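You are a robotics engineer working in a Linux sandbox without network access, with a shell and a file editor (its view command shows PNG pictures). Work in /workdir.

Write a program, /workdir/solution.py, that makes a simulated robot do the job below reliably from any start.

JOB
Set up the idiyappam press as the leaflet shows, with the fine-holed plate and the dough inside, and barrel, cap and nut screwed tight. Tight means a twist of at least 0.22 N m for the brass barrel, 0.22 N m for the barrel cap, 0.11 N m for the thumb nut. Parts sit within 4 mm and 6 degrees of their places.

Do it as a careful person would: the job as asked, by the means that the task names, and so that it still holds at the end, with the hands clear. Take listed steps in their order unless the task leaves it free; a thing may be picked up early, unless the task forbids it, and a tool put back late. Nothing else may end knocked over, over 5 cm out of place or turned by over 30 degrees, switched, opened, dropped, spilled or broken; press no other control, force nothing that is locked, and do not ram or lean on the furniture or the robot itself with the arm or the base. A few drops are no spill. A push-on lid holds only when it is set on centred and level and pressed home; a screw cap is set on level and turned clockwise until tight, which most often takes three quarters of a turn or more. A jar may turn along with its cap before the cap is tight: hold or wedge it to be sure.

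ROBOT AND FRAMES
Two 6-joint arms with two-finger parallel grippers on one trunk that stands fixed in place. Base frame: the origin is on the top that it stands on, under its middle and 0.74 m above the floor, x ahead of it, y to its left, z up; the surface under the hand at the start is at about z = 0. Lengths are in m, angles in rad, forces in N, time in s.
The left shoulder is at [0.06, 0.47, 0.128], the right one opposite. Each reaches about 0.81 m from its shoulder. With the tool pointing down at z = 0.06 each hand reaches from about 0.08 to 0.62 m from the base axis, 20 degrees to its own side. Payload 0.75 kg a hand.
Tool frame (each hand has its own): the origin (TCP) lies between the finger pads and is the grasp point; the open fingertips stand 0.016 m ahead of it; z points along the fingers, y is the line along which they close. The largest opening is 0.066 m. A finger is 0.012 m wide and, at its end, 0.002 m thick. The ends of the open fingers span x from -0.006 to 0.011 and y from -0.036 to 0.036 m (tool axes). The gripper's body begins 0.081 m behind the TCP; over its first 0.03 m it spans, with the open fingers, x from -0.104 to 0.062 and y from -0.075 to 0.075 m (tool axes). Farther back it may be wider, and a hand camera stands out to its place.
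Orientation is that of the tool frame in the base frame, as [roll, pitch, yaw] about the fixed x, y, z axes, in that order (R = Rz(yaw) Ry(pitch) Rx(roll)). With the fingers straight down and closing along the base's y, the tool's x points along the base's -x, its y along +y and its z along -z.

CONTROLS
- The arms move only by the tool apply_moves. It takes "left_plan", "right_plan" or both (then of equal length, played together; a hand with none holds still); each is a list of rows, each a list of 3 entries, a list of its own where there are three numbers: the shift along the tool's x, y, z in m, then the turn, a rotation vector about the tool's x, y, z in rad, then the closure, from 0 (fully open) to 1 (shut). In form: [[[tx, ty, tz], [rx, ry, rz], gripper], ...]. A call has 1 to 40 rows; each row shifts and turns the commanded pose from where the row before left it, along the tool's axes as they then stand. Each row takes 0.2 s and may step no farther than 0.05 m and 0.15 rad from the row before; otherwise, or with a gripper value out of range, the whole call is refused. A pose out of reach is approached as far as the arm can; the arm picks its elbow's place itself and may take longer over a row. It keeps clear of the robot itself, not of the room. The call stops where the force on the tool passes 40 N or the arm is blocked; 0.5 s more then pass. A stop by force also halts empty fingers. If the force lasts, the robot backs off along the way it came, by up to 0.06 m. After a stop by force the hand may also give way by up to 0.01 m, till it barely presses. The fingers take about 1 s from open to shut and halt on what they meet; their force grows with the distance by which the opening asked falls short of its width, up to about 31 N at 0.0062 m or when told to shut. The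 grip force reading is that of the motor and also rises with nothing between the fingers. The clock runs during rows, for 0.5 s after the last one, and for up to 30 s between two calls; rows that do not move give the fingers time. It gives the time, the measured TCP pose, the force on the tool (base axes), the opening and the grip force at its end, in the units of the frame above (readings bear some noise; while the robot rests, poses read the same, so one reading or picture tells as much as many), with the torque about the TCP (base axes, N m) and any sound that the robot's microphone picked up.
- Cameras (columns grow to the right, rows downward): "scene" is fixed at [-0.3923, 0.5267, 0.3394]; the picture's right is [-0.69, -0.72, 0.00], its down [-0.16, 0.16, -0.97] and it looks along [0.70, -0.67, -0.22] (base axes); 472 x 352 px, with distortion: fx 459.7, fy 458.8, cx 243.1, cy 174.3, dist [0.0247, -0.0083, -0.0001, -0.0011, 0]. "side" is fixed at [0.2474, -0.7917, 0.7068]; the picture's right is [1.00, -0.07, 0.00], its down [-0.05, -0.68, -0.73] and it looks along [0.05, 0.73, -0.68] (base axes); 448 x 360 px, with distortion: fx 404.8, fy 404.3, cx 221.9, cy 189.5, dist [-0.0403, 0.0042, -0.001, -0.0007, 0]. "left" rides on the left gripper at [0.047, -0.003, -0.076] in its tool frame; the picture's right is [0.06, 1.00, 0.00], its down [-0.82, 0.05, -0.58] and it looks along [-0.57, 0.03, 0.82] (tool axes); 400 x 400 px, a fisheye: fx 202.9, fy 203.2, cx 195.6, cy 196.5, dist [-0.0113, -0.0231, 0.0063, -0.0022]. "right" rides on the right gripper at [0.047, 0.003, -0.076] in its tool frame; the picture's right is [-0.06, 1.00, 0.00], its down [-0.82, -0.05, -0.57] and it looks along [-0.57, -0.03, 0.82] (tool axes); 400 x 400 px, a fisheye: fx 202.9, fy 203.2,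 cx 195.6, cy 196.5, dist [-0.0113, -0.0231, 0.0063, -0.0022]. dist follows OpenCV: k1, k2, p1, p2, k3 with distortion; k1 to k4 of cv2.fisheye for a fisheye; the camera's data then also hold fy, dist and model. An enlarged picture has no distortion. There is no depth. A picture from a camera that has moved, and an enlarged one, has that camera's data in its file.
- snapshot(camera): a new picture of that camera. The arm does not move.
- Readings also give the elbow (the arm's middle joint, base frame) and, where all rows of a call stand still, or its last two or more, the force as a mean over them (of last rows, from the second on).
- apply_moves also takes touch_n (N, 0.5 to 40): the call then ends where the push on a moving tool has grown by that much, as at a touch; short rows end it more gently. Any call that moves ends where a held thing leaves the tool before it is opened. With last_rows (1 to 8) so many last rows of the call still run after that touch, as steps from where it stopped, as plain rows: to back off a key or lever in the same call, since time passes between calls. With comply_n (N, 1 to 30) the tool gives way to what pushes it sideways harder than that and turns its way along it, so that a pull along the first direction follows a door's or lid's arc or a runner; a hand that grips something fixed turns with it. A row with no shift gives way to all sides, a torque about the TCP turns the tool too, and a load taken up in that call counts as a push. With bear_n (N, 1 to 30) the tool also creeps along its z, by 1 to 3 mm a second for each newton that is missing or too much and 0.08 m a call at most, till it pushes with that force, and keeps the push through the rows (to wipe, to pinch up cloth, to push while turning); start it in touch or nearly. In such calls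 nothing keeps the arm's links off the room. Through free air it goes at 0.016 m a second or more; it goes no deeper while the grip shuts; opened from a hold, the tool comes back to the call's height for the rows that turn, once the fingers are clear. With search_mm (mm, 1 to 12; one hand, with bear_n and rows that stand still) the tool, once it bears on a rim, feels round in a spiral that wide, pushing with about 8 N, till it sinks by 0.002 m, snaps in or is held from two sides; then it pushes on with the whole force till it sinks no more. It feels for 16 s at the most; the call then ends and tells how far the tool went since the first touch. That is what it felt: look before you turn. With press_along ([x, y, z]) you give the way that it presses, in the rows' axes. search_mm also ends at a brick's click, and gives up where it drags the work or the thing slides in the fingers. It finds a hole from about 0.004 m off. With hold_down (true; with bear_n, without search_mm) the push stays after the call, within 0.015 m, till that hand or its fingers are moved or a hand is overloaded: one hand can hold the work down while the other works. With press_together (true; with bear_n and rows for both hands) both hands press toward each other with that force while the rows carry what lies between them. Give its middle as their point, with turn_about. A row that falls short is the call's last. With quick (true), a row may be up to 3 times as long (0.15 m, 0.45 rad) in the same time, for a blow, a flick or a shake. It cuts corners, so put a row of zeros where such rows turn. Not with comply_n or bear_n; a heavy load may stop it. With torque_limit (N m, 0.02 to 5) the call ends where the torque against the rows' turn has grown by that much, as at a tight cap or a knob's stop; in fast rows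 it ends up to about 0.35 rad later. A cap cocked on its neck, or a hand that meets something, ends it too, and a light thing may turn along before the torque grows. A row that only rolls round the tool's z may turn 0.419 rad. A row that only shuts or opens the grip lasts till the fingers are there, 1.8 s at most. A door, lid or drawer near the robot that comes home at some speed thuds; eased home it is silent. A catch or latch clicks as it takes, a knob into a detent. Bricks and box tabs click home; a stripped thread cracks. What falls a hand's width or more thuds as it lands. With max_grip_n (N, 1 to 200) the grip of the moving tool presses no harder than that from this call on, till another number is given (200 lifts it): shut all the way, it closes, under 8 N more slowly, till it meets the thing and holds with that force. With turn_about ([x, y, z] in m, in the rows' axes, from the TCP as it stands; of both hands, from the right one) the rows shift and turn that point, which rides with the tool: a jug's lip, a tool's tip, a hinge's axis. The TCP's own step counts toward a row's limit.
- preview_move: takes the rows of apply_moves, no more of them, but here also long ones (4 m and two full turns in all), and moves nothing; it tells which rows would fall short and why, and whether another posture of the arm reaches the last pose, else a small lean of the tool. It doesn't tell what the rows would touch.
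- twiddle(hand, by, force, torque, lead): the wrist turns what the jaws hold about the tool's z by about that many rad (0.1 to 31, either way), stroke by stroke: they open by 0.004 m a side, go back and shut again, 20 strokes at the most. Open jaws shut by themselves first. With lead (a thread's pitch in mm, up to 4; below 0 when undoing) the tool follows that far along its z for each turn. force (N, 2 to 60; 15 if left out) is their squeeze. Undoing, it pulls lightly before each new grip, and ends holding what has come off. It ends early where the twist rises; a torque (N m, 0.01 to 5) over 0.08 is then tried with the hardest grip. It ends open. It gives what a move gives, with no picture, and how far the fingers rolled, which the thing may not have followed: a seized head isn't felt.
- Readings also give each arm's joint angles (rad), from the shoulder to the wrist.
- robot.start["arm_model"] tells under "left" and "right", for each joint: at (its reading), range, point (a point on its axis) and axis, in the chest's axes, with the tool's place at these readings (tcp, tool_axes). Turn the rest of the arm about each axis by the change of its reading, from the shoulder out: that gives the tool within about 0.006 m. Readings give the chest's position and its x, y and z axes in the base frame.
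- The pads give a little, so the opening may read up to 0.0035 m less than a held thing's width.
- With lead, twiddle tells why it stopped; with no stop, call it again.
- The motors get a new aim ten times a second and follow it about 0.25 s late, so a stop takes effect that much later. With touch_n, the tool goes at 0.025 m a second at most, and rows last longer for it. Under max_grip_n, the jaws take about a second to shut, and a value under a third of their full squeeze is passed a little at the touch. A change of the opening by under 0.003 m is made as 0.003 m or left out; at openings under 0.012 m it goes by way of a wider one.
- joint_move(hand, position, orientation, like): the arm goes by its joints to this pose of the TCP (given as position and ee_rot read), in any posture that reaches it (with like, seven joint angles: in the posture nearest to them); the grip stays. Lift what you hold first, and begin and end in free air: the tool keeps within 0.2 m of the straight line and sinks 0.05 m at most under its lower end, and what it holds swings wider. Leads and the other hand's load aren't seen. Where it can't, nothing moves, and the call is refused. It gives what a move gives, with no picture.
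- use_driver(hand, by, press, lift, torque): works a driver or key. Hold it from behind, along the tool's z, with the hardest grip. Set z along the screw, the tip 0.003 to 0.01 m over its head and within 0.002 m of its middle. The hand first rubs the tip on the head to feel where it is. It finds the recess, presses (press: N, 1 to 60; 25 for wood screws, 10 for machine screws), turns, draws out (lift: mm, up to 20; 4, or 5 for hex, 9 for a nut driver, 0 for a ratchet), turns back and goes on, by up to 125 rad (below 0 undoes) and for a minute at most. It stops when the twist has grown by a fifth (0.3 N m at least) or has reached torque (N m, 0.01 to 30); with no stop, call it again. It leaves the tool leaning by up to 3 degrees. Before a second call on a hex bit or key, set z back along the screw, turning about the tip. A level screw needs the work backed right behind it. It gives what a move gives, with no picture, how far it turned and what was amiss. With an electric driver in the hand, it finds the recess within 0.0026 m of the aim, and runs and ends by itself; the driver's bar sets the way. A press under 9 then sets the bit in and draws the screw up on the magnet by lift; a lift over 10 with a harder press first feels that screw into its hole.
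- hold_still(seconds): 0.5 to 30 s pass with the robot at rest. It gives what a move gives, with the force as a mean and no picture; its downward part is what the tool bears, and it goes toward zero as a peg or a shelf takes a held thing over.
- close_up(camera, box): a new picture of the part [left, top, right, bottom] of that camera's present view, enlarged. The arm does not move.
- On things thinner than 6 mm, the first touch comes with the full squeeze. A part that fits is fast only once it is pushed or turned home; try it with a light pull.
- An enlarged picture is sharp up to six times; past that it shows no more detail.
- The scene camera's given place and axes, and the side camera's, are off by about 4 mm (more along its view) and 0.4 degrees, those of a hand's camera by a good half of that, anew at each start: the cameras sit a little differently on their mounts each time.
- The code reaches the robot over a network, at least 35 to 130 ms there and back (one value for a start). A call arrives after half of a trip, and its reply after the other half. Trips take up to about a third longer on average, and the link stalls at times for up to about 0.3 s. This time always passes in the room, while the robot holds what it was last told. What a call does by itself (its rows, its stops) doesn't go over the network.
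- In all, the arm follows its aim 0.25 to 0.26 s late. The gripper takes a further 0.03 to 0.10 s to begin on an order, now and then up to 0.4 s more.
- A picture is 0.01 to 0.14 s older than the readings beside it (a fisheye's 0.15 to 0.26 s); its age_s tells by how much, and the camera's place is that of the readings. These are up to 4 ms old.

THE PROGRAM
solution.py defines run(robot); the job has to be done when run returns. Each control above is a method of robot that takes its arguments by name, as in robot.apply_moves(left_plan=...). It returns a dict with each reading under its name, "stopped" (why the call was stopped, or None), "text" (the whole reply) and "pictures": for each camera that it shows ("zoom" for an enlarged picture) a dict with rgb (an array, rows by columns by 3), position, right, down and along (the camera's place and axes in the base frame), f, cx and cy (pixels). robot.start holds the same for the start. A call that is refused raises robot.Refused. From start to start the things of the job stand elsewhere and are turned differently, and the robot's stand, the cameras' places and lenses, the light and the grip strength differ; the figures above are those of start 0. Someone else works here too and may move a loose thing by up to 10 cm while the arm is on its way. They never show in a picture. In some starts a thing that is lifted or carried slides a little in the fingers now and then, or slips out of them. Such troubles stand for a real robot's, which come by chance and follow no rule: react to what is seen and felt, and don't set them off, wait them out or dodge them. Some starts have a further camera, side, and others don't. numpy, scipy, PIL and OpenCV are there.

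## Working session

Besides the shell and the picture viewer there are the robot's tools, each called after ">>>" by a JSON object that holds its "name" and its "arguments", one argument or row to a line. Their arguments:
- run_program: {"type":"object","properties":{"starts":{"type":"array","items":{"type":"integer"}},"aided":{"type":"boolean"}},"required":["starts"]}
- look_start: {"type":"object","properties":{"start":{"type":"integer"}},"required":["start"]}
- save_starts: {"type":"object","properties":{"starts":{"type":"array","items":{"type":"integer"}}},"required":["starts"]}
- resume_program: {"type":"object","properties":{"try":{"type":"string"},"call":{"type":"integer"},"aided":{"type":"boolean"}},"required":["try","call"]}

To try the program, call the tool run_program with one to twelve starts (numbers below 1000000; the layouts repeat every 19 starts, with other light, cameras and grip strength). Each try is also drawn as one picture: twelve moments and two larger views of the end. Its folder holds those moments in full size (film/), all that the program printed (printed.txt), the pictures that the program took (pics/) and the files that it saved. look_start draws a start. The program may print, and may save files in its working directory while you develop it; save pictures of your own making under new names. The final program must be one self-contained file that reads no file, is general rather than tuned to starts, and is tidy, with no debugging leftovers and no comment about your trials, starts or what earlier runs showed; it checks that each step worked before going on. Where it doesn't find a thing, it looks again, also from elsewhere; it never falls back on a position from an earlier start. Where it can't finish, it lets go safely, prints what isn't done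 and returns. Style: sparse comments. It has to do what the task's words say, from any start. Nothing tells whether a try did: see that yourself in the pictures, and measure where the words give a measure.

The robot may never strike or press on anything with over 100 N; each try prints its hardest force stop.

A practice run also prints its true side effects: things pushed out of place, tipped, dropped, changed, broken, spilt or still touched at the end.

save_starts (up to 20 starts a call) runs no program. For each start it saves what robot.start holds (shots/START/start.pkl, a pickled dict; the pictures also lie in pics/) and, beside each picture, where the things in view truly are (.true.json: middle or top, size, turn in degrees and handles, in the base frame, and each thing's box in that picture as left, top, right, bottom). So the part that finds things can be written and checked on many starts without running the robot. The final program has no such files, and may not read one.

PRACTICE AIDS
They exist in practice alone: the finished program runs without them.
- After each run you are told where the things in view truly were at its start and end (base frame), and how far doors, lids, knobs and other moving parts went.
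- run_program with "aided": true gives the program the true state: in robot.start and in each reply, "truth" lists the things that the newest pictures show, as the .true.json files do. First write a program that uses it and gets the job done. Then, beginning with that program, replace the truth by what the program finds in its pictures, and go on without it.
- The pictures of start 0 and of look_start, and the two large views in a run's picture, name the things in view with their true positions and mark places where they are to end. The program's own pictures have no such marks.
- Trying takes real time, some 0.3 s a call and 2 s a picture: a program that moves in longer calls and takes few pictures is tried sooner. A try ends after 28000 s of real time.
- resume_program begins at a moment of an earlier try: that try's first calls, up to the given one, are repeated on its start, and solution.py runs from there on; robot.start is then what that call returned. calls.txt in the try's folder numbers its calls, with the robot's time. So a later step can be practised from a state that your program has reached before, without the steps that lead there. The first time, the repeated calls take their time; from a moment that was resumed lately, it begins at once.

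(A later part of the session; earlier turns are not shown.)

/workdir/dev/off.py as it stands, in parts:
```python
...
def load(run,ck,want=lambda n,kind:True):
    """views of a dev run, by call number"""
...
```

```bash
cd /workdir && python3 dev/lg.py 044 | cut -c1-900
```

```text
# 044_start1
h61 
 59 fine: l0 
 85 barr: l60 5.2 5.2 5.2 0.3T 0.1T 
 174 doug: l0 
 209 plun: l0 
 241 cap:: r0 [220 -40 0]L0 l0 5.2 5.2 5.2 0.2T 0.3T 
 367 hand: r0 [340 -10 0]L0 l0 W@416(2.8>-1.5 at 201) 
 422 nut:: r30 lowq@474(nut  0.59) 5.2 5.2 5.2 lowq@501(nut  0.58) 5.2 lowq@511(nut  0.58) 5.2 lowq@521(nut  0.59) 5.2 5.2 1.7T 1.3T 0.1T lowq@580(hand 0.14) lowq@583(hand 0.17) X@583<the handle is not seen on the press> RECOVER@583 
 602 nut:: lowq@616(stan 0.57) lowq@617(hand 0.17) X@617<the handle is not seen on the press> RECOVER@617 
 637 nut:: lowq@652(stan 0.56) lowq@653(hand 0.18) X@653<the handle is not seen on the press> RECOVER@653 
 673 nut:: lowq@687(stan 0.56) lowq@688(hand 0.16) X@688<the handle is not seen on the press> RECOVER@688 
 708 nut:: lowq@721(stan 0.56) lowq@722(hand 0.17) X@722<the handle is not seen on the press> | end  722 1152 
# 044_start10
h61 h61 
 85 fine: l15 
 111 barr: l120 [410 334 34]L97 l60 5.2 5.2 5.2 0.3T 0.1T 
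 222 doug: l30 W@244(3.0>-0.4 at 142) 
 260 plun: r30 
 292 cap:: r30 [170 -240 0]L0 r0 W@333(2.8>-0.1 at 219) 5.2 5.2 5.2 0.2T 0.3T 
 414 hand: r0 
 448 nut:: r0 5.2 5.2 5.2 5.2 5.2 5.2 5.2 5.2 4.0T 0.6T lowq@591(stan 0.50) X@591<the stand is not where it was> RECOVER@591 
 611 nut:: 1.3T 0.4T | end  659 1151 
# 044_start18
h61 
 60 fine: l0 [270 30 0]L0 r0 
 138 barr: l90 [210 184 34]L97 r45 5.2 5.2 5.2T 0.2T 
 245 doug: l30 
 283 plun: r15 
 315 cap:: r0 W@349(2.9>0.8 at 182) 5.2 5.2 5.2 0.2T 0.3T 
 428 hand: r0 W@453(3.0>-0.0 at 217) lowq@464(plun 0.57) 
 465 nut:: r0 5.2 5.2 5.2 5.2 5.2 5.2 5.2 1.8T 0.4T lowq@609(stan 0.57) | end  627  992 
# 044_start3
h61 
 59 fine: lowq@62(stan 0.15) X@62<the stand is not where it was> RECOVER@62 h61 
 84 fine: l0 
 128 barr: r45 5.2 5.2 5.2 0.3T 0.1T 
 232 doug: l0 W@251(2.5>0.3 at 147) 
 266 plun: r30 lowq@285(plun 0.56) 
 301 cap:: r0 [270 -30 0]L0 l0 5.2 5.2 5.2 0.2T 0.2T 
 428 hand: r0 [270 -10 0]L0 l0 
 483 nut:: r30 5.2 5.2 5.2 5.2 5.2 5.2 5.2 2.0T 1.1T 0.1T lowq@643(hand 0.15) lowq@646(hand 0.16) X@646<the handle is not seen on the press> RECOVER@646 
 665 nut:: lowq@685(hand 0.26) X@685<the handle is not seen on the press> RECOVER@685 
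 705 nut:: lowq@727(hand 0.14) X@727<the handle is not seen on the press> RECOVER@727 
 747 nut:: lowq@766(hand 0.15) X@766<the handle is not seen on the press> RECOVER@766 
 786 nut:: lowq@801(hand 0.15) X@801<the handle is not seen on the press> | end  801 1254 
# 044_start5
h61 
 59 fine: l0 
 105 barr: l105 [220 166 34]L97 l60 5.2 5.2 5.2T 0.2T 
 204 doug: l15 
 240 plun: r15 W@261(2.8>-0.8 at 142) W@269(3.6>-2.4 at 125) 
 276 cap:: r15 [370 30 0]L0 l0 W@325(3.0>0.4 at 209) W@340(3.0>0.4 at 155) 5.2 5.2 5.2 0.3T 0.1T 
 408 hand: r0 [340 0 0]L0 l0 
 466 nut:: r15 W@495(5.1>1.0 at 220) 5.2 5.2 5.2 5.2 5.2 5.2 5.2 4.3T 4.0T 1.3T 1.5T 0.9T 3.9T X@663<the nut does not get tight> RECOVER@663 X@674<the right arm was stopped on its way> RECOVER@674 
 695 nut:: 5.2 5.2 5.2 5.2 0.8T 5.2 2.5T 2.2T 1.5T 0.5T lowq@821(stan 0.46) X@821<the stand is not where it was> RECOVER@821 
 840 nut:: 5.2 0.7T 2.2T 0.5T lowq@915(stan 0.45) X@915<the stand is not where it was> RECOVER@915 
 935 nut:: 5.1T 0.9T 0.9T 5.2 3.3T 2.4T 5.2 0.8T 0.3T lowq@1045(hand 0.10) lowq@1048(hand 0.18) X@1048<the handle is not seen on the press> | end 1048 1746 
# 044_start8
h61 
 60 fine: lowq@65(stan 0.09) X@65<the stand is not where it was> RECOVER@65 h61 
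 87 fine: l0 
 111 barr: l105 [270 156 34]L97 l60 5.2 5.2 5.2T 0.2T 
 204 doug: l0 W@229(2.7>-0.1 at 138) 
 241 plun: r15 W@268(3.6>-0.1 at 134) 
 277 cap:: r0 [350 0 0]L0 l0 5.2 5.2 5.2T 0.1T 
 390 hand: r0 [330 0 0]L0 l0 W@437(3.3>-1.2 at 216) 
 448 nut:: r15 5.2 5.2 5.2 5.2 5.2 5.2 5.2 3.2T lowq@585(nut  0.57) 0.7T 1.2T 0.1T lowq@621(stan 0.44) X@621<the stand is not where it was> RECOVER@621 
 640 nut:: 2.3T 0.6T lowq@687(hand 0.12) lowq@690(hand 0.12) X@690<the handle is not seen on the press> RECOVER@690 
 709 nut:: lowq@726(stan 0.57) lowq@727(hand 0.11) X@727<the handle is not seen on the press> RECOVER@727 
 747 nut:: lowq@762(stan 0.58) lowq@763(hand 0.13) X@763<the handle is not seen on the press> RECOVER@763 
 783 nut:: lowq@799(stan 0.58) lowq@800(hand 0.12) X@800<the handle is not seen on the press> | end  800 1289 
```

```bash
cd /workdir && cat > dev/zs.py <<'E'
import pickle,sys,glob,re
for run in sorted(glob.glob('/workdir/runs/'+sys.argv[1]+'*')):
    L=pickle.load(open(run+'/log.pkl','rb')); last=None; out=[]; on=False
    marks={int(l[:4]):l.split('==')[1].split(':')[0].split()[0][0]+'-'+l.split('==')[1].split(':')[0].split()[-1][:4] for l in open(run+'/log.txt') if '==' in l}
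    for n,k,r in L:
        T={t['name']:t for t in r.get('truth') or []}
        if r['call'] in marks and on: out.append(f"[{marks[r['call']]}@{r['call']}]")
        if 'brass plunger' in T:
            z=T['brass plunger']['centre'][2]
            if 0.15<z<0.176:
                on=True
                if z!=last and (z<0.172 or last is None or last<0.172): out.append(f"{r['call']}:{z*1e3:.0f}")
            last=z
    print(run[-7:],' '.join(out)[:int(sys.argv[2])])
E
python3 dev/zs.py 044 700
```

```text
_start1 [m-cap@241] 293:170 294:173 [t-cap@309] [m-hand@367] 414:170 415:168 416:173 [m-nut@422] [t-nut@453] 576:171 [r-reco@583] [m-nut@602] [r-reco@617] [m-nut@637] [r-reco@653] [m-nut@673] [r-reco@688] [m-nut@708]
start10 [m-cap@292] [t-cap@360] [m-hand@414] [m-nut@448] [t-nut@478] 590:171 [r-reco@591] [t-nut@611] 625:172 652:171
start18 [m-cap@315] [t-cap@366] [m-hand@428] [m-nut@465] [t-nut@496]
_start3 [m-cap@301] [t-cap@371] [m-hand@428] [m-nut@483] 509:171 [t-nut@513] 524:172 [r-reco@646] [m-nut@665] [r-reco@685] [m-nut@705] [r-reco@727] [m-nut@747] [r-reco@766] [m-nut@786]
_start5 [m-cap@276] [t-cap@350] [m-hand@408] [m-nut@466] 495:171 496:173 [t-nut@500] [r-reco@663] 670:171 [r-reco@674] [t-nut@695] 706:172 [r-reco@821] [t-nut@840] [r-reco@915] [t-nut@935] 1043:171
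_start8 [m-cap@277] 329:170 330:167 331:172 [t-cap@345] [m-hand@390] [m-nut@448] 476:171 477:173 [t-nut@481] [r-reco@621] [t-nut@640] 684:171 [r-reco@690] [m-nut@709] [r-reco@727] [m-nut@747] [r-reco@763] [m-nut@783]
```

```bash
cd /workdir && cat > dev/nuts.py <<'E'
"""nut strokes: yaws of nut, handle, plunger; moments"""
import pickle,sys,glob,numpy as np
for run in sorted(glob.glob('/workdir/runs/'+sys.argv[1]+'*')):
    L=pickle.load(open(run+'/log.pkl','rb')); print('#',run[-7:]); T={}; c=0
    for n,k,r in L:
        T.update({t['name']:t for t in r.get('truth') or []})
        if 0<k.get('torque_limit',1)<0.2:
            h='left' if 'left_plan' in k else 'right'; o='right' if h=='left' else 'left'; c+=1
            if c in(1,6,7) or 7<c<int(sys.argv[2]): print(r['call'],f"nut {T['thumb nut']['yaw']:.0f} z{T['thumb nut']['centre'][2]} han {T['cross handle']['yaw']:.0f} z{T['cross handle']['centre'][2]} plu {T['brass plunger']['yaw']:.0f} z{T['brass plunger']['centre'][2]}",'Mz',r[h+'_moment'][2],'Fz',r[h+'_ft_force'][2],'help g',r[o+'_grip_force'],'w',r[o+'_gripper_width'],'T' if r['stopped'] else '')
E
python3 dev/nuts.py 044 13
```

```text
# _start1
479 nut -175 z0.23 han 167 z0.207 plu -7 z0.174 Mz 0.0 Fz 0.5 help g 32.8 w 0.009 
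525 nut 141 z0.226 han 166 z0.208 plu -8 z0.174 Mz 0.03 Fz 0.3 help g 33.0 w 0.0088 
535 nut -157 z0.225 han 166 z0.207 plu -7 z0.174 Mz 0.05 Fz 0.2 help g 33.0 w 0.0088 
543 nut 105 z0.225 han 162 z0.207 plu -12 z0.174 Mz -0.03 Fz -0.7 help g 33.1 w 0.0088 T
557 nut 32 z0.224 han 136 z0.206 plu -38 z0.173 Mz -0.11 Fz -1.4 help g 32.9 w 0.0088 T
570 nut 31 z0.224 han 142 z0.206 plu -31 z0.173 Mz -0.15 Fz 0.8 help g 32.6 w 0.0088 T
# start10
496 nut -161 z0.23 han -59 z0.208 plu -149 z0.174 Mz 0.03 Fz -0.6 help g 26.9 w 0.009 
542 nut 154 z0.226 han -60 z0.208 plu -150 z0.174 Mz 0.01 Fz 0.6 help g 26.9 w 0.0087 
551 nut -144 z0.225 han -60 z0.208 plu -150 z0.174 Mz 0.05 Fz 0.4 help g 27.0 w 0.0087 
560 nut -80 z0.225 han 100 z0.208 plu 10 z0.174 Mz 0.13 Fz 1.7 help g 27.2 w 0.0081 
569 nut 55 z0.225 han -123 z0.207 plu 147 z0.174 Mz -0.09 Fz 3.1 help g 27.0 w 0.0081 T
583 nut 32 z0.224 han -146 z0.207 plu 124 z0.173 Mz -0.11 Fz 3.6 help g 27.1 w 0.0081 T
638 nut -40 z0.225 han 142 z0.207 plu 52 z0.174 Mz -0.15 Fz 1.7 help g 26.6 w 0.0081 T
647 nut -61 z0.225 han 121 z0.207 plu 31 z0.174 Mz -0.08 Fz 2.9 help g 26.8 w 0.0081 T
# start18
517 nut -132 z0.23 han 10 z0.207 plu 8 z0.174 Mz 0.01 Fz -0.5 help g 28.2 w 0.0091 
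565 nut -175 z0.226 han 8 z0.207 plu 7 z0.174 Mz 0.06 Fz -2.0 help g 27.9 w 0.0089 
578 nut -112 z0.225 han 8 z0.208 plu 7 z0.174 Mz 0.06 Fz -0.1 help g 27.8 w 0.0089 
587 nut 145 z0.225 han 0 z0.208 plu -2 z0.174 Mz -0.03 Fz 0.3 help g 28.3 w 0.0088 T
601 nut 141 z0.225 han -1 z0.207 plu -3 z0.174 Mz -0.11 Fz 0.8 help g 28.2 w 0.0086 T
# _start3
537 nut -102 z0.229 han 41 z0.207 plu -49 z0.173 Mz 0.03 Fz 0.4 help g 32.5 w 0.0092 
591 nut -149 z0.226 han 41 z0.207 plu -49 z0.174 Mz 0.03 Fz -0.3 help g 32.8 w 0.0088 
599 nut -84 z0.225 han 41 z0.207 plu -49 z0.174 Mz 0.01 Fz 0.3 help g 33.2 w 0.0088 
608 nut 163 z0.225 han 19 z0.207 plu -71 z0.174 Mz -0.1 Fz 2.0 help g 32.9 w 0.0082 T
621 nut 99 z0.224 han 2 z0.207 plu -88 z0.173 Mz -0.16 Fz 2.2 help g 32.9 w 0.0082 T
634 nut 96 z0.224 han 6 z0.207 plu -84 z0.174 Mz -0.15 Fz 1.9 help g 33.2 w 0.0082 T
# _start5
528 nut -107 z0.23 han 57 z0.207 plu 147 z0.174 Mz 0.0 Fz -8.5 help g 23.2 w 0.0112 
578 nut -152 z0.226 han 53 z0.207 plu 143 z0.174 Mz 0.02 Fz -0.4 help g 23.2 w 0.0112 
588 nut -86 z0.226 han 53 z0.208 plu 143 z0.175 Mz 0.0 Fz -3.8 help g 22.7 w 0.0112 
598 nut 47 z0.225 han -74 z0.208 plu 16 z0.175 Mz -0.06 Fz -0.5 help g 22.8 w 0.0088 T
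612 nut -154 z0.225 han 85 z0.207 plu 176 z0.174 Mz -0.05 Fz -0.6 help g 22.8 w 0.0084 T
625 nut 145 z0.225 han 25 z0.208 plu 115 z0.174 Mz -0.14 Fz -0.1 help g 23.4 w 0.008 T
637 nut 60 z0.225 han -59 z0.208 plu 31 z0.175 Mz -0.07 Fz -0.4 help g 22.5 w 0.008 T
650 nut 22 z0.225 han -97 z0.208 plu -7 z0.175 Mz -0.04 Fz -0.2 help g 23.2 w 0.0072 T
# _start8
510 nut 89 z0.23 han 18 z0.208 plu 19 z0.174 Mz 0.02 Fz -0.8 help g 31.6 w 0.009 
558 nut 41 z0.227 han 19 z0.208 plu 19 z0.175 Mz 0.02 Fz 1.4 help g 32.6 w 0.009 
567 nut 103 z0.226 han 19 z0.209 plu 19 z0.175 Mz 0.0 Fz -0.4 help g 31.8 w 0.009 
580 nut -70 z0.226 han -66 z0.208 plu -66 z0.175 Mz -0.13 Fz -0.6 help g 31.8 w 0.0084 T
594 nut -77 z0.225 han -72 z0.207 plu -74 z0.174 Mz -0.09 Fz -0.6 help g 32.4 w 0.0081 T
604 nut -137 z0.225 han -83 z0.207 plu -84 z0.174 Mz -0.16 Fz 0.5 help g 32.2 w 0.0081 T
613 nut -147 z0.224 han -85 z0.207 plu -87 z0.173 Mz -0.12 Fz 0.6 help g 31.8 w 0.0081 T
668 nut 121 z0.224 han -178 z0.207 plu -179 z0.173 Mz -0.15 Fz -0.1 help g 31.9 w 0.0084 T
```

```bash
cd /workdir && grep -n "def brace" -A32 runs/039_start0/solution.py | head -60; grep -n "def tighten" -A28 runs/039_start0/solution.py | head -40
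```

```text
1284:def brace(room, handle):
1285-    """The cost and the pose, in the handle's frame, of the best hold on an end of the handle from the side."""
1286-    arm, best = room.arm, (np.inf, None)
1287-    for turn, slope in itertools.product(around(2), (0, 0.17, 0.33)):
1288-        G = spin(turn) @ pose((0.066, 0, 0.008), rot_y(-np.pi / 2 - slope))
1289-        qs = [arm.reach(backed(handle @ spin(a) @ G, d), 0.5) for a in (0, -PLAY) for d in (0, 0.05)]
1290-        if all(q is not None for q in qs) and np.ptp(qs, axis=0).max() < 1:
1291-            clear = min(room.gap(q, 0.046) for q in qs)
1292-            cost = max(map(strain, qs)) + 3 * np.exp(-clear / 0.01) + abs(slope - 0.17)
1293-            if clear > 0.006 and cost < best[0]:
1294-                best = cost, G
1295-    return best
1296-
1297-
1298-# ---------------------------------------------------------------- handling
1299-
1300-IN_HAND = [0.003, 0.001, 0.003, 0.015, 0.1, 0.05]
1301-AT_SEAT = [0.002, 0.002, 0.002, 0.01, 0.01, 0.2]
1302-ASKEW = [0.003, 0.003, 0.004, 0.06, 0.06, 0.2]
1303-SEEN = 0.55
1304-
1305-
1306-class Handling(Cell):
1307-    """Taking parts up and putting them down."""
1308-
1309-    def top(self):
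1310-        return max(part.T[2, 3] + part.length for part in (self.kit.stand, *self.fitted))
1311-
1312-    def is_over_press(self, T):
1313-        return apart(T, self.kit.stand.T) < 0.04 and T[2, 3] > 0.04
1314-
1315-    def look_at(self, arm, thing, spread=NEAR_BY):
1316-        """Corrects the thing's pose from a close-up; tells whether it was seen."""
1603:    def tighten(self, part):
1604-        """Screws a part down. For the nut, the other hand keeps the handle and the plunger from turning along."""
1605-        arm, handle = self.turner(), self.kit.handle
1606-        helper = self.other(arm)
1607-        if part is self.kit.nut:
1608-            G = brace(self.room(helper, handle), handle.T)[1]
1609-            if G is None:
1610-                raise Trouble("no hand can hold the handle")
1611-            self.approach(helper, handle, G, 0.05, handle.opening)
1612-            helper.relax()
1613-            helper.open_to(handle.width + 2.5 * MM, rest=1)
1614-            held = helper.tool
1615-        else:
1616-            self.park(helper)
1617-        self.screw(arm, part)
1618-        arm.slide(backed(arm.tool, part.away), rest=2)
1619-        if part is self.kit.nut:
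1620-            axis = pose(handle.T[:3, 3])
1621-            helper.slide(axis @ spin(-PLAY) @ inverse(axis) @ held, step=0.003, rest=2, free=False)
1622-            handle.T = handle.T @ spin(-PLAY)
1623-            helper.open_to(handle.opening, rest=1)
1624-            helper.slide(backed(helper.tool, 0.05))
1625-            self.park(helper)
1626-        if not self.is_seated(arm, part, 0):
1627-            self.stroke(arm, part, -STROKE, 2 * part.torque)
1628-            raise Trouble(f"the {part.name} has jammed on its thread")
1629-
1630-    def set_handle(self):
1631-        """Turns nut, handle and plunger as one, till the handle lies square to a leg as in the leaflet."""
```

```bash
cd /workdir && ls && wc -l src/*.py dev/*.py && cat src/j_job.py
```

```text
dev
pics
runs
shots
solution.py
src
start0
   121 src/a_math.py
   148 src/b_shapes.py
   118 src/c_things.py
   158 src/d_view.py
   181 src/e_arm.py
   117 src/f_room.py
   178 src/g_find.py
   192 src/h_cell.py
   102 src/i_plan.py
   443 src/j_job.py
     4 dev/build.py
    52 dev/kin.py
    77 dev/kin0.py
     9 dev/layouts.py
    30 dev/lg.py
    15 dev/mont.py
     9 dev/nuts.py
    10 dev/o_a.py
    13 dev/o_b.py
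    19 dev/o_c.py
     9 dev/o_d.py
   125 dev/o_dev.py
     9 dev/o_e.py
    18 dev/o_log.py
    31 dev/o_survey.py
    13 dev/o_t.py
    19 dev/o_x.py
    74 dev/off.py
     9 dev/rd.py
    12 dev/sv.py
     7 dev/t1.py
    21 dev/t10.py
    17 dev/t11.py
    14 dev/t12.py
     9 dev/t13.py
    23 dev/t14.py
    34 dev/t15.py
     9 dev/t16.py
    20 dev/t17.py
    12 dev/t18.py
    20 dev/t19.py
    13 dev/t2.py
     7 dev/t20.py
     4 dev/t21.py
    45 dev/t22.py
     9 dev/t23.py
     9 dev/t24.py
    21 dev/t25.py
    11 dev/t3.py
    14 dev/t30.py
     6 dev/t31.py
     4 dev/t32.py
    17 dev/t33.py
    19 dev/t4.py
    16 dev/t40.py
     5 dev/t41.py
    11 dev/t42.py
    16 dev/t43.py
    18 dev/t44.py
    12 dev/t45.py
    16 dev/t46.py
    11 dev/t47.py
     9 dev/t48.py
    20 dev/t5.py
    34 dev/t6.py
    49 dev/t7.py
    27 dev/t8.py
     9 dev/t9.py
    89 dev/vis0.py
    14 dev/zs.py
  3036 total


# ---------------------------------------------------------------- handling

IN_HAND = [0.003, 0.001, 0.003, 0.015, 0.1, 0.05]
UPRIGHT = [0.008, 0.008, 0.002, 0.005, 0.005, 0.3]
AT_SEAT = [0.002, 0.002, 0.002, 0.01, 0.01, 0.2]
LEVEL = [0.002, 0.002, 0.0001, 0.001, 0.001, 0.2]
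ASKEW = [0.003, 0.003, 0.004, 0.06, 0.06, 0.2]
SEEN = 0.55


class Handling(Cell):
    """Taking parts up and putting them down."""

    def top(self):
        return max(part.T[2, 3] + part.length for part in (self.kit.stand, *self.fitted))

    def is_over_press(self, T):
        return apart(T, self.kit.stand.T) < 0.04 and T[2, 3] > 0.04

    def look_at(self, arm, thing, spread=NEAR_BY, made_of=()):
        """Corrects the thing's pose from a close-up; tells whether it was seen."""
        view = arm.close_up(apply(thing.T, thing.shape.points), 0.012)
        fit = best_fit([view], thing.shape, thing.T, spread, self.hiders(thing, *made_of))
        if fit.quality > SEEN:
            thing.T = fit.T if thing.period else matched(thing, fit.T, thing.T)
        return fit.quality > SEEN

    def look_in_hand(self, arm):
        part, shape = arm.load, arm.load.shape
        if part is self.kit.dough:
            part.T = part.T @ spin(heading(arm.tool[:3, 1] @ part.T[:3, :3]) - np.pi / 2)
            shape = Shape((DOUGH, np.diag([1, min((arm.width + MM) / part.width, 1), 1, 1])))
        view = arm.close_up(apply(part.T, shape.points), 0.008)
        fit = best_fit([view], shape, part.T, IN_HAND, axes=view.tool[:3, :3])
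        if fit.quality > SEEN:
            part.T, arm.in_hand = fit.T, inverse(view.tool) @ fit.T
        return fit.quality > SEEN

    def approach(self, arm, part, G, away, opening):
        """Brings the open hand to the grip G, looking at the part on the way."""
        arm.open_to(opening)
        self.travel(arm, backed(part.T @ G, away))
        for distance in (0.4 * away, 0, 0):
            before = part.T
            if not self.look_at(arm, part):
                raise Trouble(f"the {part.name} is not where it was")
            if part is not self.kit.handle:
                G = spin(heading(before[:3, 0] @ part.T[:3, :3])) @ G
            miss = norm(gap(part.T @ G, arm.tool)[:3])
            if distance or miss > 0.005:
                arm.slide(backed(part.T @ G, distance), rest=2)
            elif miss > 1.2 * MM:
                arm.settle(part.T @ G, 1.2 * MM)

    def close_on(self, arm, part):
        arm.shut(part.squeeze)
        if not part.fills(arm.width):
            raise Trouble(f"the {part.name} is not between the fingers")

    def pick(self, arm, part, G):
        on_press = self.is_over_press(part.T)
        self.park(self.other(arm))
        self.approach(arm, part, G, part.away if on_press else APPROACH, part.opening)
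        self.close_on(arm, part)
        arm.in_hand = inverse(arm.tool) @ part.T
        arm.in_hand[1, 3] -= apply(arm.in_hand, part.height * UP)[1]
        arm.load, arm.taken_from = part, None if on_press else (part.T, inverse(arm.in_hand))
        lift = max(self.top() + 0.012 - part.T[2, 3], 0.015) if on_press else LIFT
        arm.slide(shifted(arm.tool, lift * UP), rest=2)
        self.look_in_hand(arm)

    def let_go(self, arm, away=APPROACH):
        part, arm.load, arm.in_hand = arm.load, None, None
        arm.open_to(part.opening, rest=1)
        arm.slide(backed(arm.tool, away), rest=2)

    def put_down(self, arm, T, G):
        part = arm.load
        goal = T @ G @ arm.in_hand
        goal = pose(T[:3, 3], swing(goal[:3, 2], T[:3, 2]) @ goal[:3, :3])
        self.travel(arm, arm.holding(shifted(goal, LIFT * UP)))
        self.look_in_hand(arm)
        goal = matched(part, goal, part.T)
        arm.slide(arm.holding(shifted(goal, -MM * UP)), step=0.008, rest=2, free=False)
        self.let_go(arm)
        part.T = goal
        self.look_at(arm, part)

    def set_aside(self, arm):
        """Puts the load back where it was, or on a free spot."""
        part, room = arm.load, self.room(arm)
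        if self.is_over_press(part.T):
            arm.slide(shifted(arm.tool, max(self.top() + 0.012 - part.T[2, 3], 0) * UP), step=0.005)
        G = inverse(arm.in_hand)
        rest = min(part.rests, key=lambda rest: abs(lean(rest) - lean(part.T)))
        spots = [(T, G) for T in free_places(part, rest, room, around(8))]
        for place in [arm.taken_from] * bool(arm.taken_from) + spots:
            q = arm.reach(place[0] @ place[1])
            if arm.load and q is not None and room.gap(q, part.opening) > 2 * MM:
                with contextlib.suppress(Trouble):
                    return self.put_down(arm, *place)
            if arm.load and not part.fills(arm.width):
                return None
        raise Trouble(f"there is no place to put the {part.name} down")

    def free_hands(self):
        """Empties both hands without dropping anything and draws them back."""
        for arm in self.arms:
            if arm.load and arm.load.fills(arm.width):
                self.set_aside(arm)
            arm.load = arm.in_hand = None
            if self.kit.stand.T is not None and self.room(arm).gap(arm.q, arm.width) < 0.012:
                arm.open_to(arm.width + 0.02, rest=1)
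                for away in (0.025, 0.02, 0.02):
                    with contextlib.suppress(Trouble):
                        arm.slide(backed(arm.tool, away))
            arm.open_to(OPENING)


# ---------------------------------------------------------------- the job

STROKE = 5.2
SQUARE_TOP, PLAY = 0.014, 9 * DEG  # of the plunger's square, above the handle's seat and each way in its hole
LOOKS = np.array([(45, 28, 0), (25, 25, 35), (10, 20, 50), (20, 20, 0), (0, 0, 0)]) * MM
SPIRAL = [radius * MM * rot_z(k * np.pi / 4)[0] for k, radius in enumerate([*np.linspace(0.8, 2.6, 22), 1.3, 0])]


class Job(Handling):
    def __init__(self, robot):
        super().__init__(robot)
        self.to_do, self.tight = list(self.kit.parts), []

    def upright_arm(self, T, slack):
        """The arm that works best pointing straight down over the stand at T, or None."""
        costs = {}
        for arm in self.arms:
            R = rot_z(heading(T[:3, 3] - arm.shoulder)) @ DOWN
            qs = [arm.reach(pose(T[:3, 3] + z * UP, R), slack) for z in (0.12, 0.265)]
            if all(q is not None for q in qs):
                costs[arm] = strain(qs[1])
        return min(costs, key=costs.get, default=None)

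    def turner(self):
        arm = self.upright_arm(self.kit.stand.T, 0.2)
        if arm is None:
            raise Trouble("no hand reaches over the press")
        return arm

    def place_stand(self):
        """Slides the stand, as little as will do, if no hand can screw the parts on where it is."""
        kit, stand = self.kit, self.kit.stand
        if self.upright_arm(stand.T, 0.2 if self.fitted else 0.8):
            return
        held = next((part for part in (kit.cap, kit.barrel) if part in self.fitted), stand)
        rooms = [self.room(arm, stand, *self.fitted, alone=True) for arm in self.arms]
        here = holds(held, held.T, [self.room(arm, held, alone=True) for arm in self.arms], slant=30 * DEG)
        options = []
        for shift in np.mgrid[-0.16:0.161:0.008, -0.16:0.161:0.008, 0:1].reshape(3, -1).T:
            if norm(shift) < 0.16 and self.upright_arm(shifted(stand.T, shift), 1.3):
                space = min(rooms[0].load_gap(stand.shape, T) for T in line(stand.T, shifted(stand.T, shift), 0.02))
                options += [(20 * norm(shift) + 3 * np.exp(-space / 0.01) + cost, arm, G, shift)
                            for (arm, _), (cost, G) in here.items()
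                            if space > 0.004 and arm.reach(shifted(held.T @ G, shift)) is not None]
        if not options:
            raise Trouble("there is no place for the stand within reach")
        _, arm, G, shift = min(options, key=lambda option: option[0])
        self.park(self.other(arm))
        self.approach(arm, held, G, APPROACH, held.opening)
        self.close_on(arm, held)
        self.move_press(shifted(stand.T, arm.drag(shift)))
        arm.open_to(held.opening, rest=1)
        arm.slide(backed(arm.tool, APPROACH), rest=2)
        self.look_at_press(arm)
        if self.upright_arm(stand.T, 0.5) is None:
            raise Trouble("the stand is still out of reach")

    def seat(self, part):
        """The part's pose on the press.

        The handle is to end square to a leg and out of the way of the hand that holds the stem. It goes on a
        quarter turn from there.
        """
        kit, host = self.kit, part.host
        middle = np.r_[apply(host.T, host.length * UP)[:2], host.T[2, 3] + part.seat - host.seat]
        if part is not kit.handle:
            return pose(middle)
        room = self.room(self.other(self.turner()), part, kit.plunger, alone=True)
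        way = heading((kit.cap.T @ stem_hold(room, kit.cap.T))[:, 2])
        return pose(middle, rot_z(way - wrap(way + np.pi / 2 - heading(kit.stand.T[:, 0]), np.pi / 3)))

    def fetch(self, part):
        """Gets the part into a hand, held so that it can be put on."""
        rooms = [self.room(arm, part, alone=True) for arm in self.arms]
        T = shifted(self.seat(part), (part.drop(part.grip(0, 0)) + 0.003) * UP)
        goals = holds(part, T, rooms, 0.3, part.away, self.top() + 0.012 - T[2, 3], part.slant)
        for _ in range(5):
            away = part.away if self.is_over_press(part.T) else APPROACH
            arm, G, stop = next_hop(part, {key: cost for key, (cost, _) in goals.items()}, rooms, away)
            self.pick(arm, part, G)
            if stop is None:
                return arm
            self.put_down(arm, *stop)
        raise Trouble(f"no good grip was found on the {part.name}")

    def look_at_press(self, arm, host=None):
        """Corrects the poses of the press and of the part on it that is to take the next one."""
        stand = self.kit.stand
        firm = [part for part in self.tight if part is not self.kit.nut]
        press = self.kit.press(firm)
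        press.T = pose(stand.T[:3, 3] * [1, 1, 0], rot_z(heading(stand.T[:, 0])))
        self.move_press(press.T)
        if not self.look_at(arm, press, UPRIGHT, [stand, *firm]):
            raise Trouble("the stand is not where it was")
        self.move_press(press.T)
        if host in self.fitted:
            host.T = stand.T @ pose(host.seat * UP, rot_z(heading(host.T[:3, 0] @ stand.T[:3, :3])))
            self.look_at(arm, host, AT_SEAT)

    def hover(self, arm, part):
        """The best turn of the part on its seat, and a tool pose beside the press from which to see both."""
        room, seat, options = self.room(arm), self.seat(part), []
        turns, sides = (around(2), (-2, 2)) if part is self.kit.handle else (around(24), (-1, 1))
        for turn in turns:
            tool = arm.holding(seat @ spin(turn))
            above = shifted(tool, (self.top() + 0.012 - seat[2, 3]) * UP)
            for (rank, (ahead, beside, back)), side in itertools.product(enumerate(LOOKS), sides):
                look = shifted(backed(above, back), above[:3, :2] @ [-ahead, side * beside] * [1, 1, 0])
                qs = [arm.reach(T, 0.2) for T in (tool, above, look)]
                if all(q is not None for q in qs) and np.ptp(qs, axis=0).max() < 1:
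                    clear = min(room.hand_gap(T, arm.width) for T in (above, look))
                    cost = sum(map(strain, qs)) + 0.1 * abs(qs[0][5]) + 3 * np.exp(-clear / 0.006) + 0.6 * rank
                    options.append((cost, (seat @ spin(turn))[:3, :3], look))
        if not options:
            raise Trouble(f"the {arm.side} hand cannot bring the {part.name} over the press")
        return min(options, key=lambda option: option[0])[1:]

    def lower(self, arm, T, press=0.0):
        """Lowers the load to T in short stages and feels round where it is held up; tells whether it got there."""
        part = arm.load
        drop = part.T[2, 3] - T[2, 3]
        for height in np.linspace(drop, -press, int(abs(drop + press) / 0.004) + 2)[1:]:
            goal, due = arm.holding(shifted(T, height * UP)), T[2, 3] + max(height, 0)
            arm.slide(goal, step=0.002, rest=1, free=False)
            if part.T[2, 3] - due < 2.5 * MM:
                arm.learn(arm.angles(shifted(goal, 0.6 * (arm.tool[2, 3] - goal[2, 3]) * UP)) - arm.offsets, 0.6)
            else:
                arm.trace([shifted(goal, shift) for shift in SPIRAL], rest=1, free=False)
                if part.T[2, 3] - due > 4 * MM:
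                    return False
        return True

    def insert(self, arm, part, T):
        """Lowers the part to its seat T, or to the start of its thread.

        The handle is turned on the way till it has found the square, and back to the middle of its play.
        """
        if part is self.kit.handle:
            if not self.lower(arm, shifted(T, SQUARE_TOP * UP), 0.004):
                return False
            way, feeling = np.copysign(1, arm.sign * arm.q[5]), shifted(T, (SQUARE_TOP - 0.005) * UP)
            turns = way * np.r_[np.linspace(0, np.pi / 2 + PLAY, 28), np.pi / 2 + PLAY * np.array([1, 0.6, 0.3, 0])]
            arm.trace([arm.holding(feeling @ spin(a)) for a in turns], free=False)
            T = T @ spin(turns[-1])
        drop = part.drop(inverse(arm.in_hand))
        return self.lower(arm, shifted(T, drop * UP), 0 if part.rim else 1.5 * MM)

    def is_seated(self, arm, part, rise):
        """Looks whether the part sits level at its place, that far above its seat."""
        self.look_at_press(arm, part.host)
        place = pose(self.seat(part)[:3, 3] + rise * UP, rot_z(heading(part.T[:, 0])))
        for spread in (ASKEW, LEVEL):
            part.T = place
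            if self.look_at(arm, part, spread) and norm(gap(part.T, place)[:3]) < 3.5 * MM and lean(part.T) < 5 * DEG:
                return True
        return False

    def put_on(self, arm, part):
        for _ in range(4):
            R, look = self.hover(arm, part)
            self.travel(arm, look)
            self.look_in_hand(arm)
            self.look_at_press(arm, part.host)
            T = pose(self.seat(part)[:3, 3], R)
            above = shifted(T, (self.top() + 0.012 - T[2, 3]) * UP)
            arm.slide(arm.holding(above), rest=2)
            if not self.look_in_hand(arm):
                raise Trouble(f"the {part.name} is not seen between the fingers")
            if self.lower(arm, shifted(above, -0.009 * UP)):
                arm.settle(arm.holding(shifted(above, -0.01 * UP)), 0.6 * MM, 3)
                if self.insert(arm, part, T):
                    T = pose(T[:3, 3] + part.rise * UP, rot_z(heading(part.T[:, 0])))
                    self.let_go(arm, part.away)
                    part.T = T
                    if not self.is_seated(arm, part, part.rise):
                        raise Trouble(f"the {part.name} does not sit at its place")
                    return
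            arm.slide(shifted(arm.tool, (above[2, 3] - part.T[2, 3]) * UP), step=0.004)
        raise Trouble(f"the {part.name} does not go down to its place")

    def take_from_above(self, arm, part, wrist):
        """Sets the open fingers round a part on the press, with the wrist rolled that far."""
        if not self.is_over_press(arm.tool) or lean(arm.tool) < np.pi - 0.1:
            level = rot_z(heading(part.T[:3, 3] - arm.shoulder) - wrist)
            part.T = pose(part.T[:3, 3], level)
            self.approach(arm, part, part.grip(0, 0), part.away, part.opening)
        arm.roll(wrist - arm.sign * arm.q[5], 0.41)
        if not self.look_at(arm, part, AT_SEAT):
            raise Trouble(f"the {part.name} is not seen on the press")
        part.T = pose(part.T[:3, 3], rot_z(heading(-arm.tool[:, 0])))
        arm.settle(part.T @ part.grip(0, 0), 0.8 * MM)
        arm.relax()

    def stroke(self, arm, part, angle, limit):
        """Turns the part clockwise with one grip; gives how far, and whether the twist reached the limit."""
        self.take_from_above(arm, part, -np.sign(angle) * STROKE / 2)
        self.close_on(arm, part)
        start = arm.q[5]
        push = 0.008 if part is not self.kit.nut and angle > 0 else 0
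        stopped = arm.roll(angle, 0.14, part.pitch, push, torque_limit=limit)
        tight, turned = stopped and "torque" in str(arm.reply["stopped"]), arm.sign * (arm.q[5] - start)
        arm.relax()
        arm.open_to(part.opening)
        return turned, tight

    def screw(self, arm, part):
        """Turns the part down till the twist asked for, with some to spare, is met at once by a second stroke."""
        was_tight = False
        for _ in range(int(part.rise / part.pitch * 2 * np.pi / STROKE) + 7):
            turned, tight = self.stroke(arm, part, STROKE, 1.4 * part.torque)
            room_left = part.T[2, 3] - part.host.T[2, 3] - (part.seat - part.host.seat)
            part.T = shifted(part.T, -np.clip(turned * part.pitch / (2 * np.pi), 0, max(room_left, 0)) * UP)
            if was_tight and tight and turned < 0.7:
                return
            was_tight = tight
        raise Trouble(f"the {part.name} does not get tight")

    def tighten(self, part):
        """Screws a part down. For the nut, the other hand keeps the plunger from turning along."""
        kit, arm = self.kit, self.turner()
        helper = self.other(arm)
        if part is kit.nut:
            if not self.is_over_press(arm.tool):
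                self.park(arm)
            G = stem_hold(self.room(helper, kit.plunger, alone=True), kit.cap.T)
            self.approach(helper, kit.cap, G, APPROACH, kit.plunger.opening)
            helper.relax()
            self.close_on(helper, kit.plunger)
        else:
            self.park(helper)
        self.screw(arm, part)
        arm.slide(backed(arm.tool, part.away), rest=2)
        if part is kit.nut:
            helper.open_to(kit.plunger.opening, rest=1)
            helper.slide(backed(helper.tool, APPROACH))
            self.park(helper)
        if not self.is_seated(arm, part, 0):
            self.stroke(arm, part, -STROKE, 2 * part.torque)
            raise Trouble(f"the {part.name} has jammed on its thread")

    def set_handle(self):
        """Turns nut, handle and plunger as one, till the handle lies square to a leg as in the leaflet."""
        kit, arm = self.kit, self.turner()
        for _ in range(4):
            if not self.is_over_press(arm.tool):
                self.take_from_above(arm, kit.nut, 0)
                arm.slide(backed(arm.tool, kit.nut.away), rest=2)
            self.look_at_press(arm)
            if not self.look_at(arm, kit.handle):
                raise Trouble("the handle is not seen on the press")
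            off = wrap(heading(kit.handle.T[:, 0]) - heading(kit.stand.T[:, 0]), np.pi / 3)
            if abs(off) < 2.5 * DEG:
                return
            self.take_from_above(arm, kit.nut, np.clip(arm.sign * arm.q[5], -2, 2))
            self.close_on(arm, kit.nut)
            arm.roll(off, 0.04)
            arm.open_to(kit.nut.opening, rest=1)
            arm.slide(backed(arm.tool, kit.nut.away), rest=2)
            kit.handle.T = kit.handle.T @ spin(-off)
        raise Trouble("the handle does not stay as in the leaflet")

    def mount(self, part):
        if part not in self.fitted:
            self.place_stand()
            if part.T is None:
                raise Trouble(f"the {part.name} is not to be seen")
            self.put_on(self.fetch(part), part)
            self.fitted.append(part)
        if part.torque and part not in self.tight:
            self.tighten(part)
            self.tight.append(part)
        if part is self.kit.nut:
            self.set_handle()

    def find_on_press(self, part):
        """Looks for the part at its seat and above it; if it sits well, it counts as put on."""
        seat = self.seat(part)
        arm = self.face(part.centre(seat))
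        turns = around(12)[:6] if part is self.kit.handle else [0]
        places = [shifted(seat @ spin(a), (part.rise + high) * UP) for high in (0, 0.008, 0.016) for a in turns]
        view = arm.close_up(np.concatenate([apply(T, part.shape.points) for T in places]), 0.012)
        fit = max((Fit([view], part.shape, T, ASKEW, self.hiders(part), WIDE[1:]) for T in places),
                  key=lambda fit: fit.quality)
        if fit.quality > SEEN:
            part.T = fit.T
            if self.is_seated(arm, part, part.rise):
                self.fitted.append(part)
            else:
                part.T = fit.T

    def recover(self, part):
        """Frees the hands and looks at everything again; a part that is not on the table may be on the press."""
        self.free_hands()
        at_press = part.T is not None and self.is_over_press(part.T)
        self.take_stock()
        if part not in self.fitted and (at_press or part.T is None):
            self.find_on_press(part)

    def work(self):
        """Mounts the parts in their order. After a trouble it looks at everything again and goes on from there."""
        troubles, tries = (Trouble, self.robot.Refused), 0
        while self.to_do and tries < 5:
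            try:
                if tries or not self.calibrated:
                    self.recover(self.to_do[0])
                self.mount(self.to_do[0])
                self.to_do.pop(0)
                tries = 0
            except troubles as trouble:
                print(f"Trouble: {trouble}.")
                tries += 1
        with contextlib.suppress(*troubles):
            self.free_hands()
        for arm in self.arms:
            with contextlib.suppress(*troubles):
                self.park(arm)


def run(robot):
    job = Job(robot)
    job.work()
    print("Not done: " + ", ".join(part.name for part in job.to_do) + "." if job.to_do else "The press is set up.")
```

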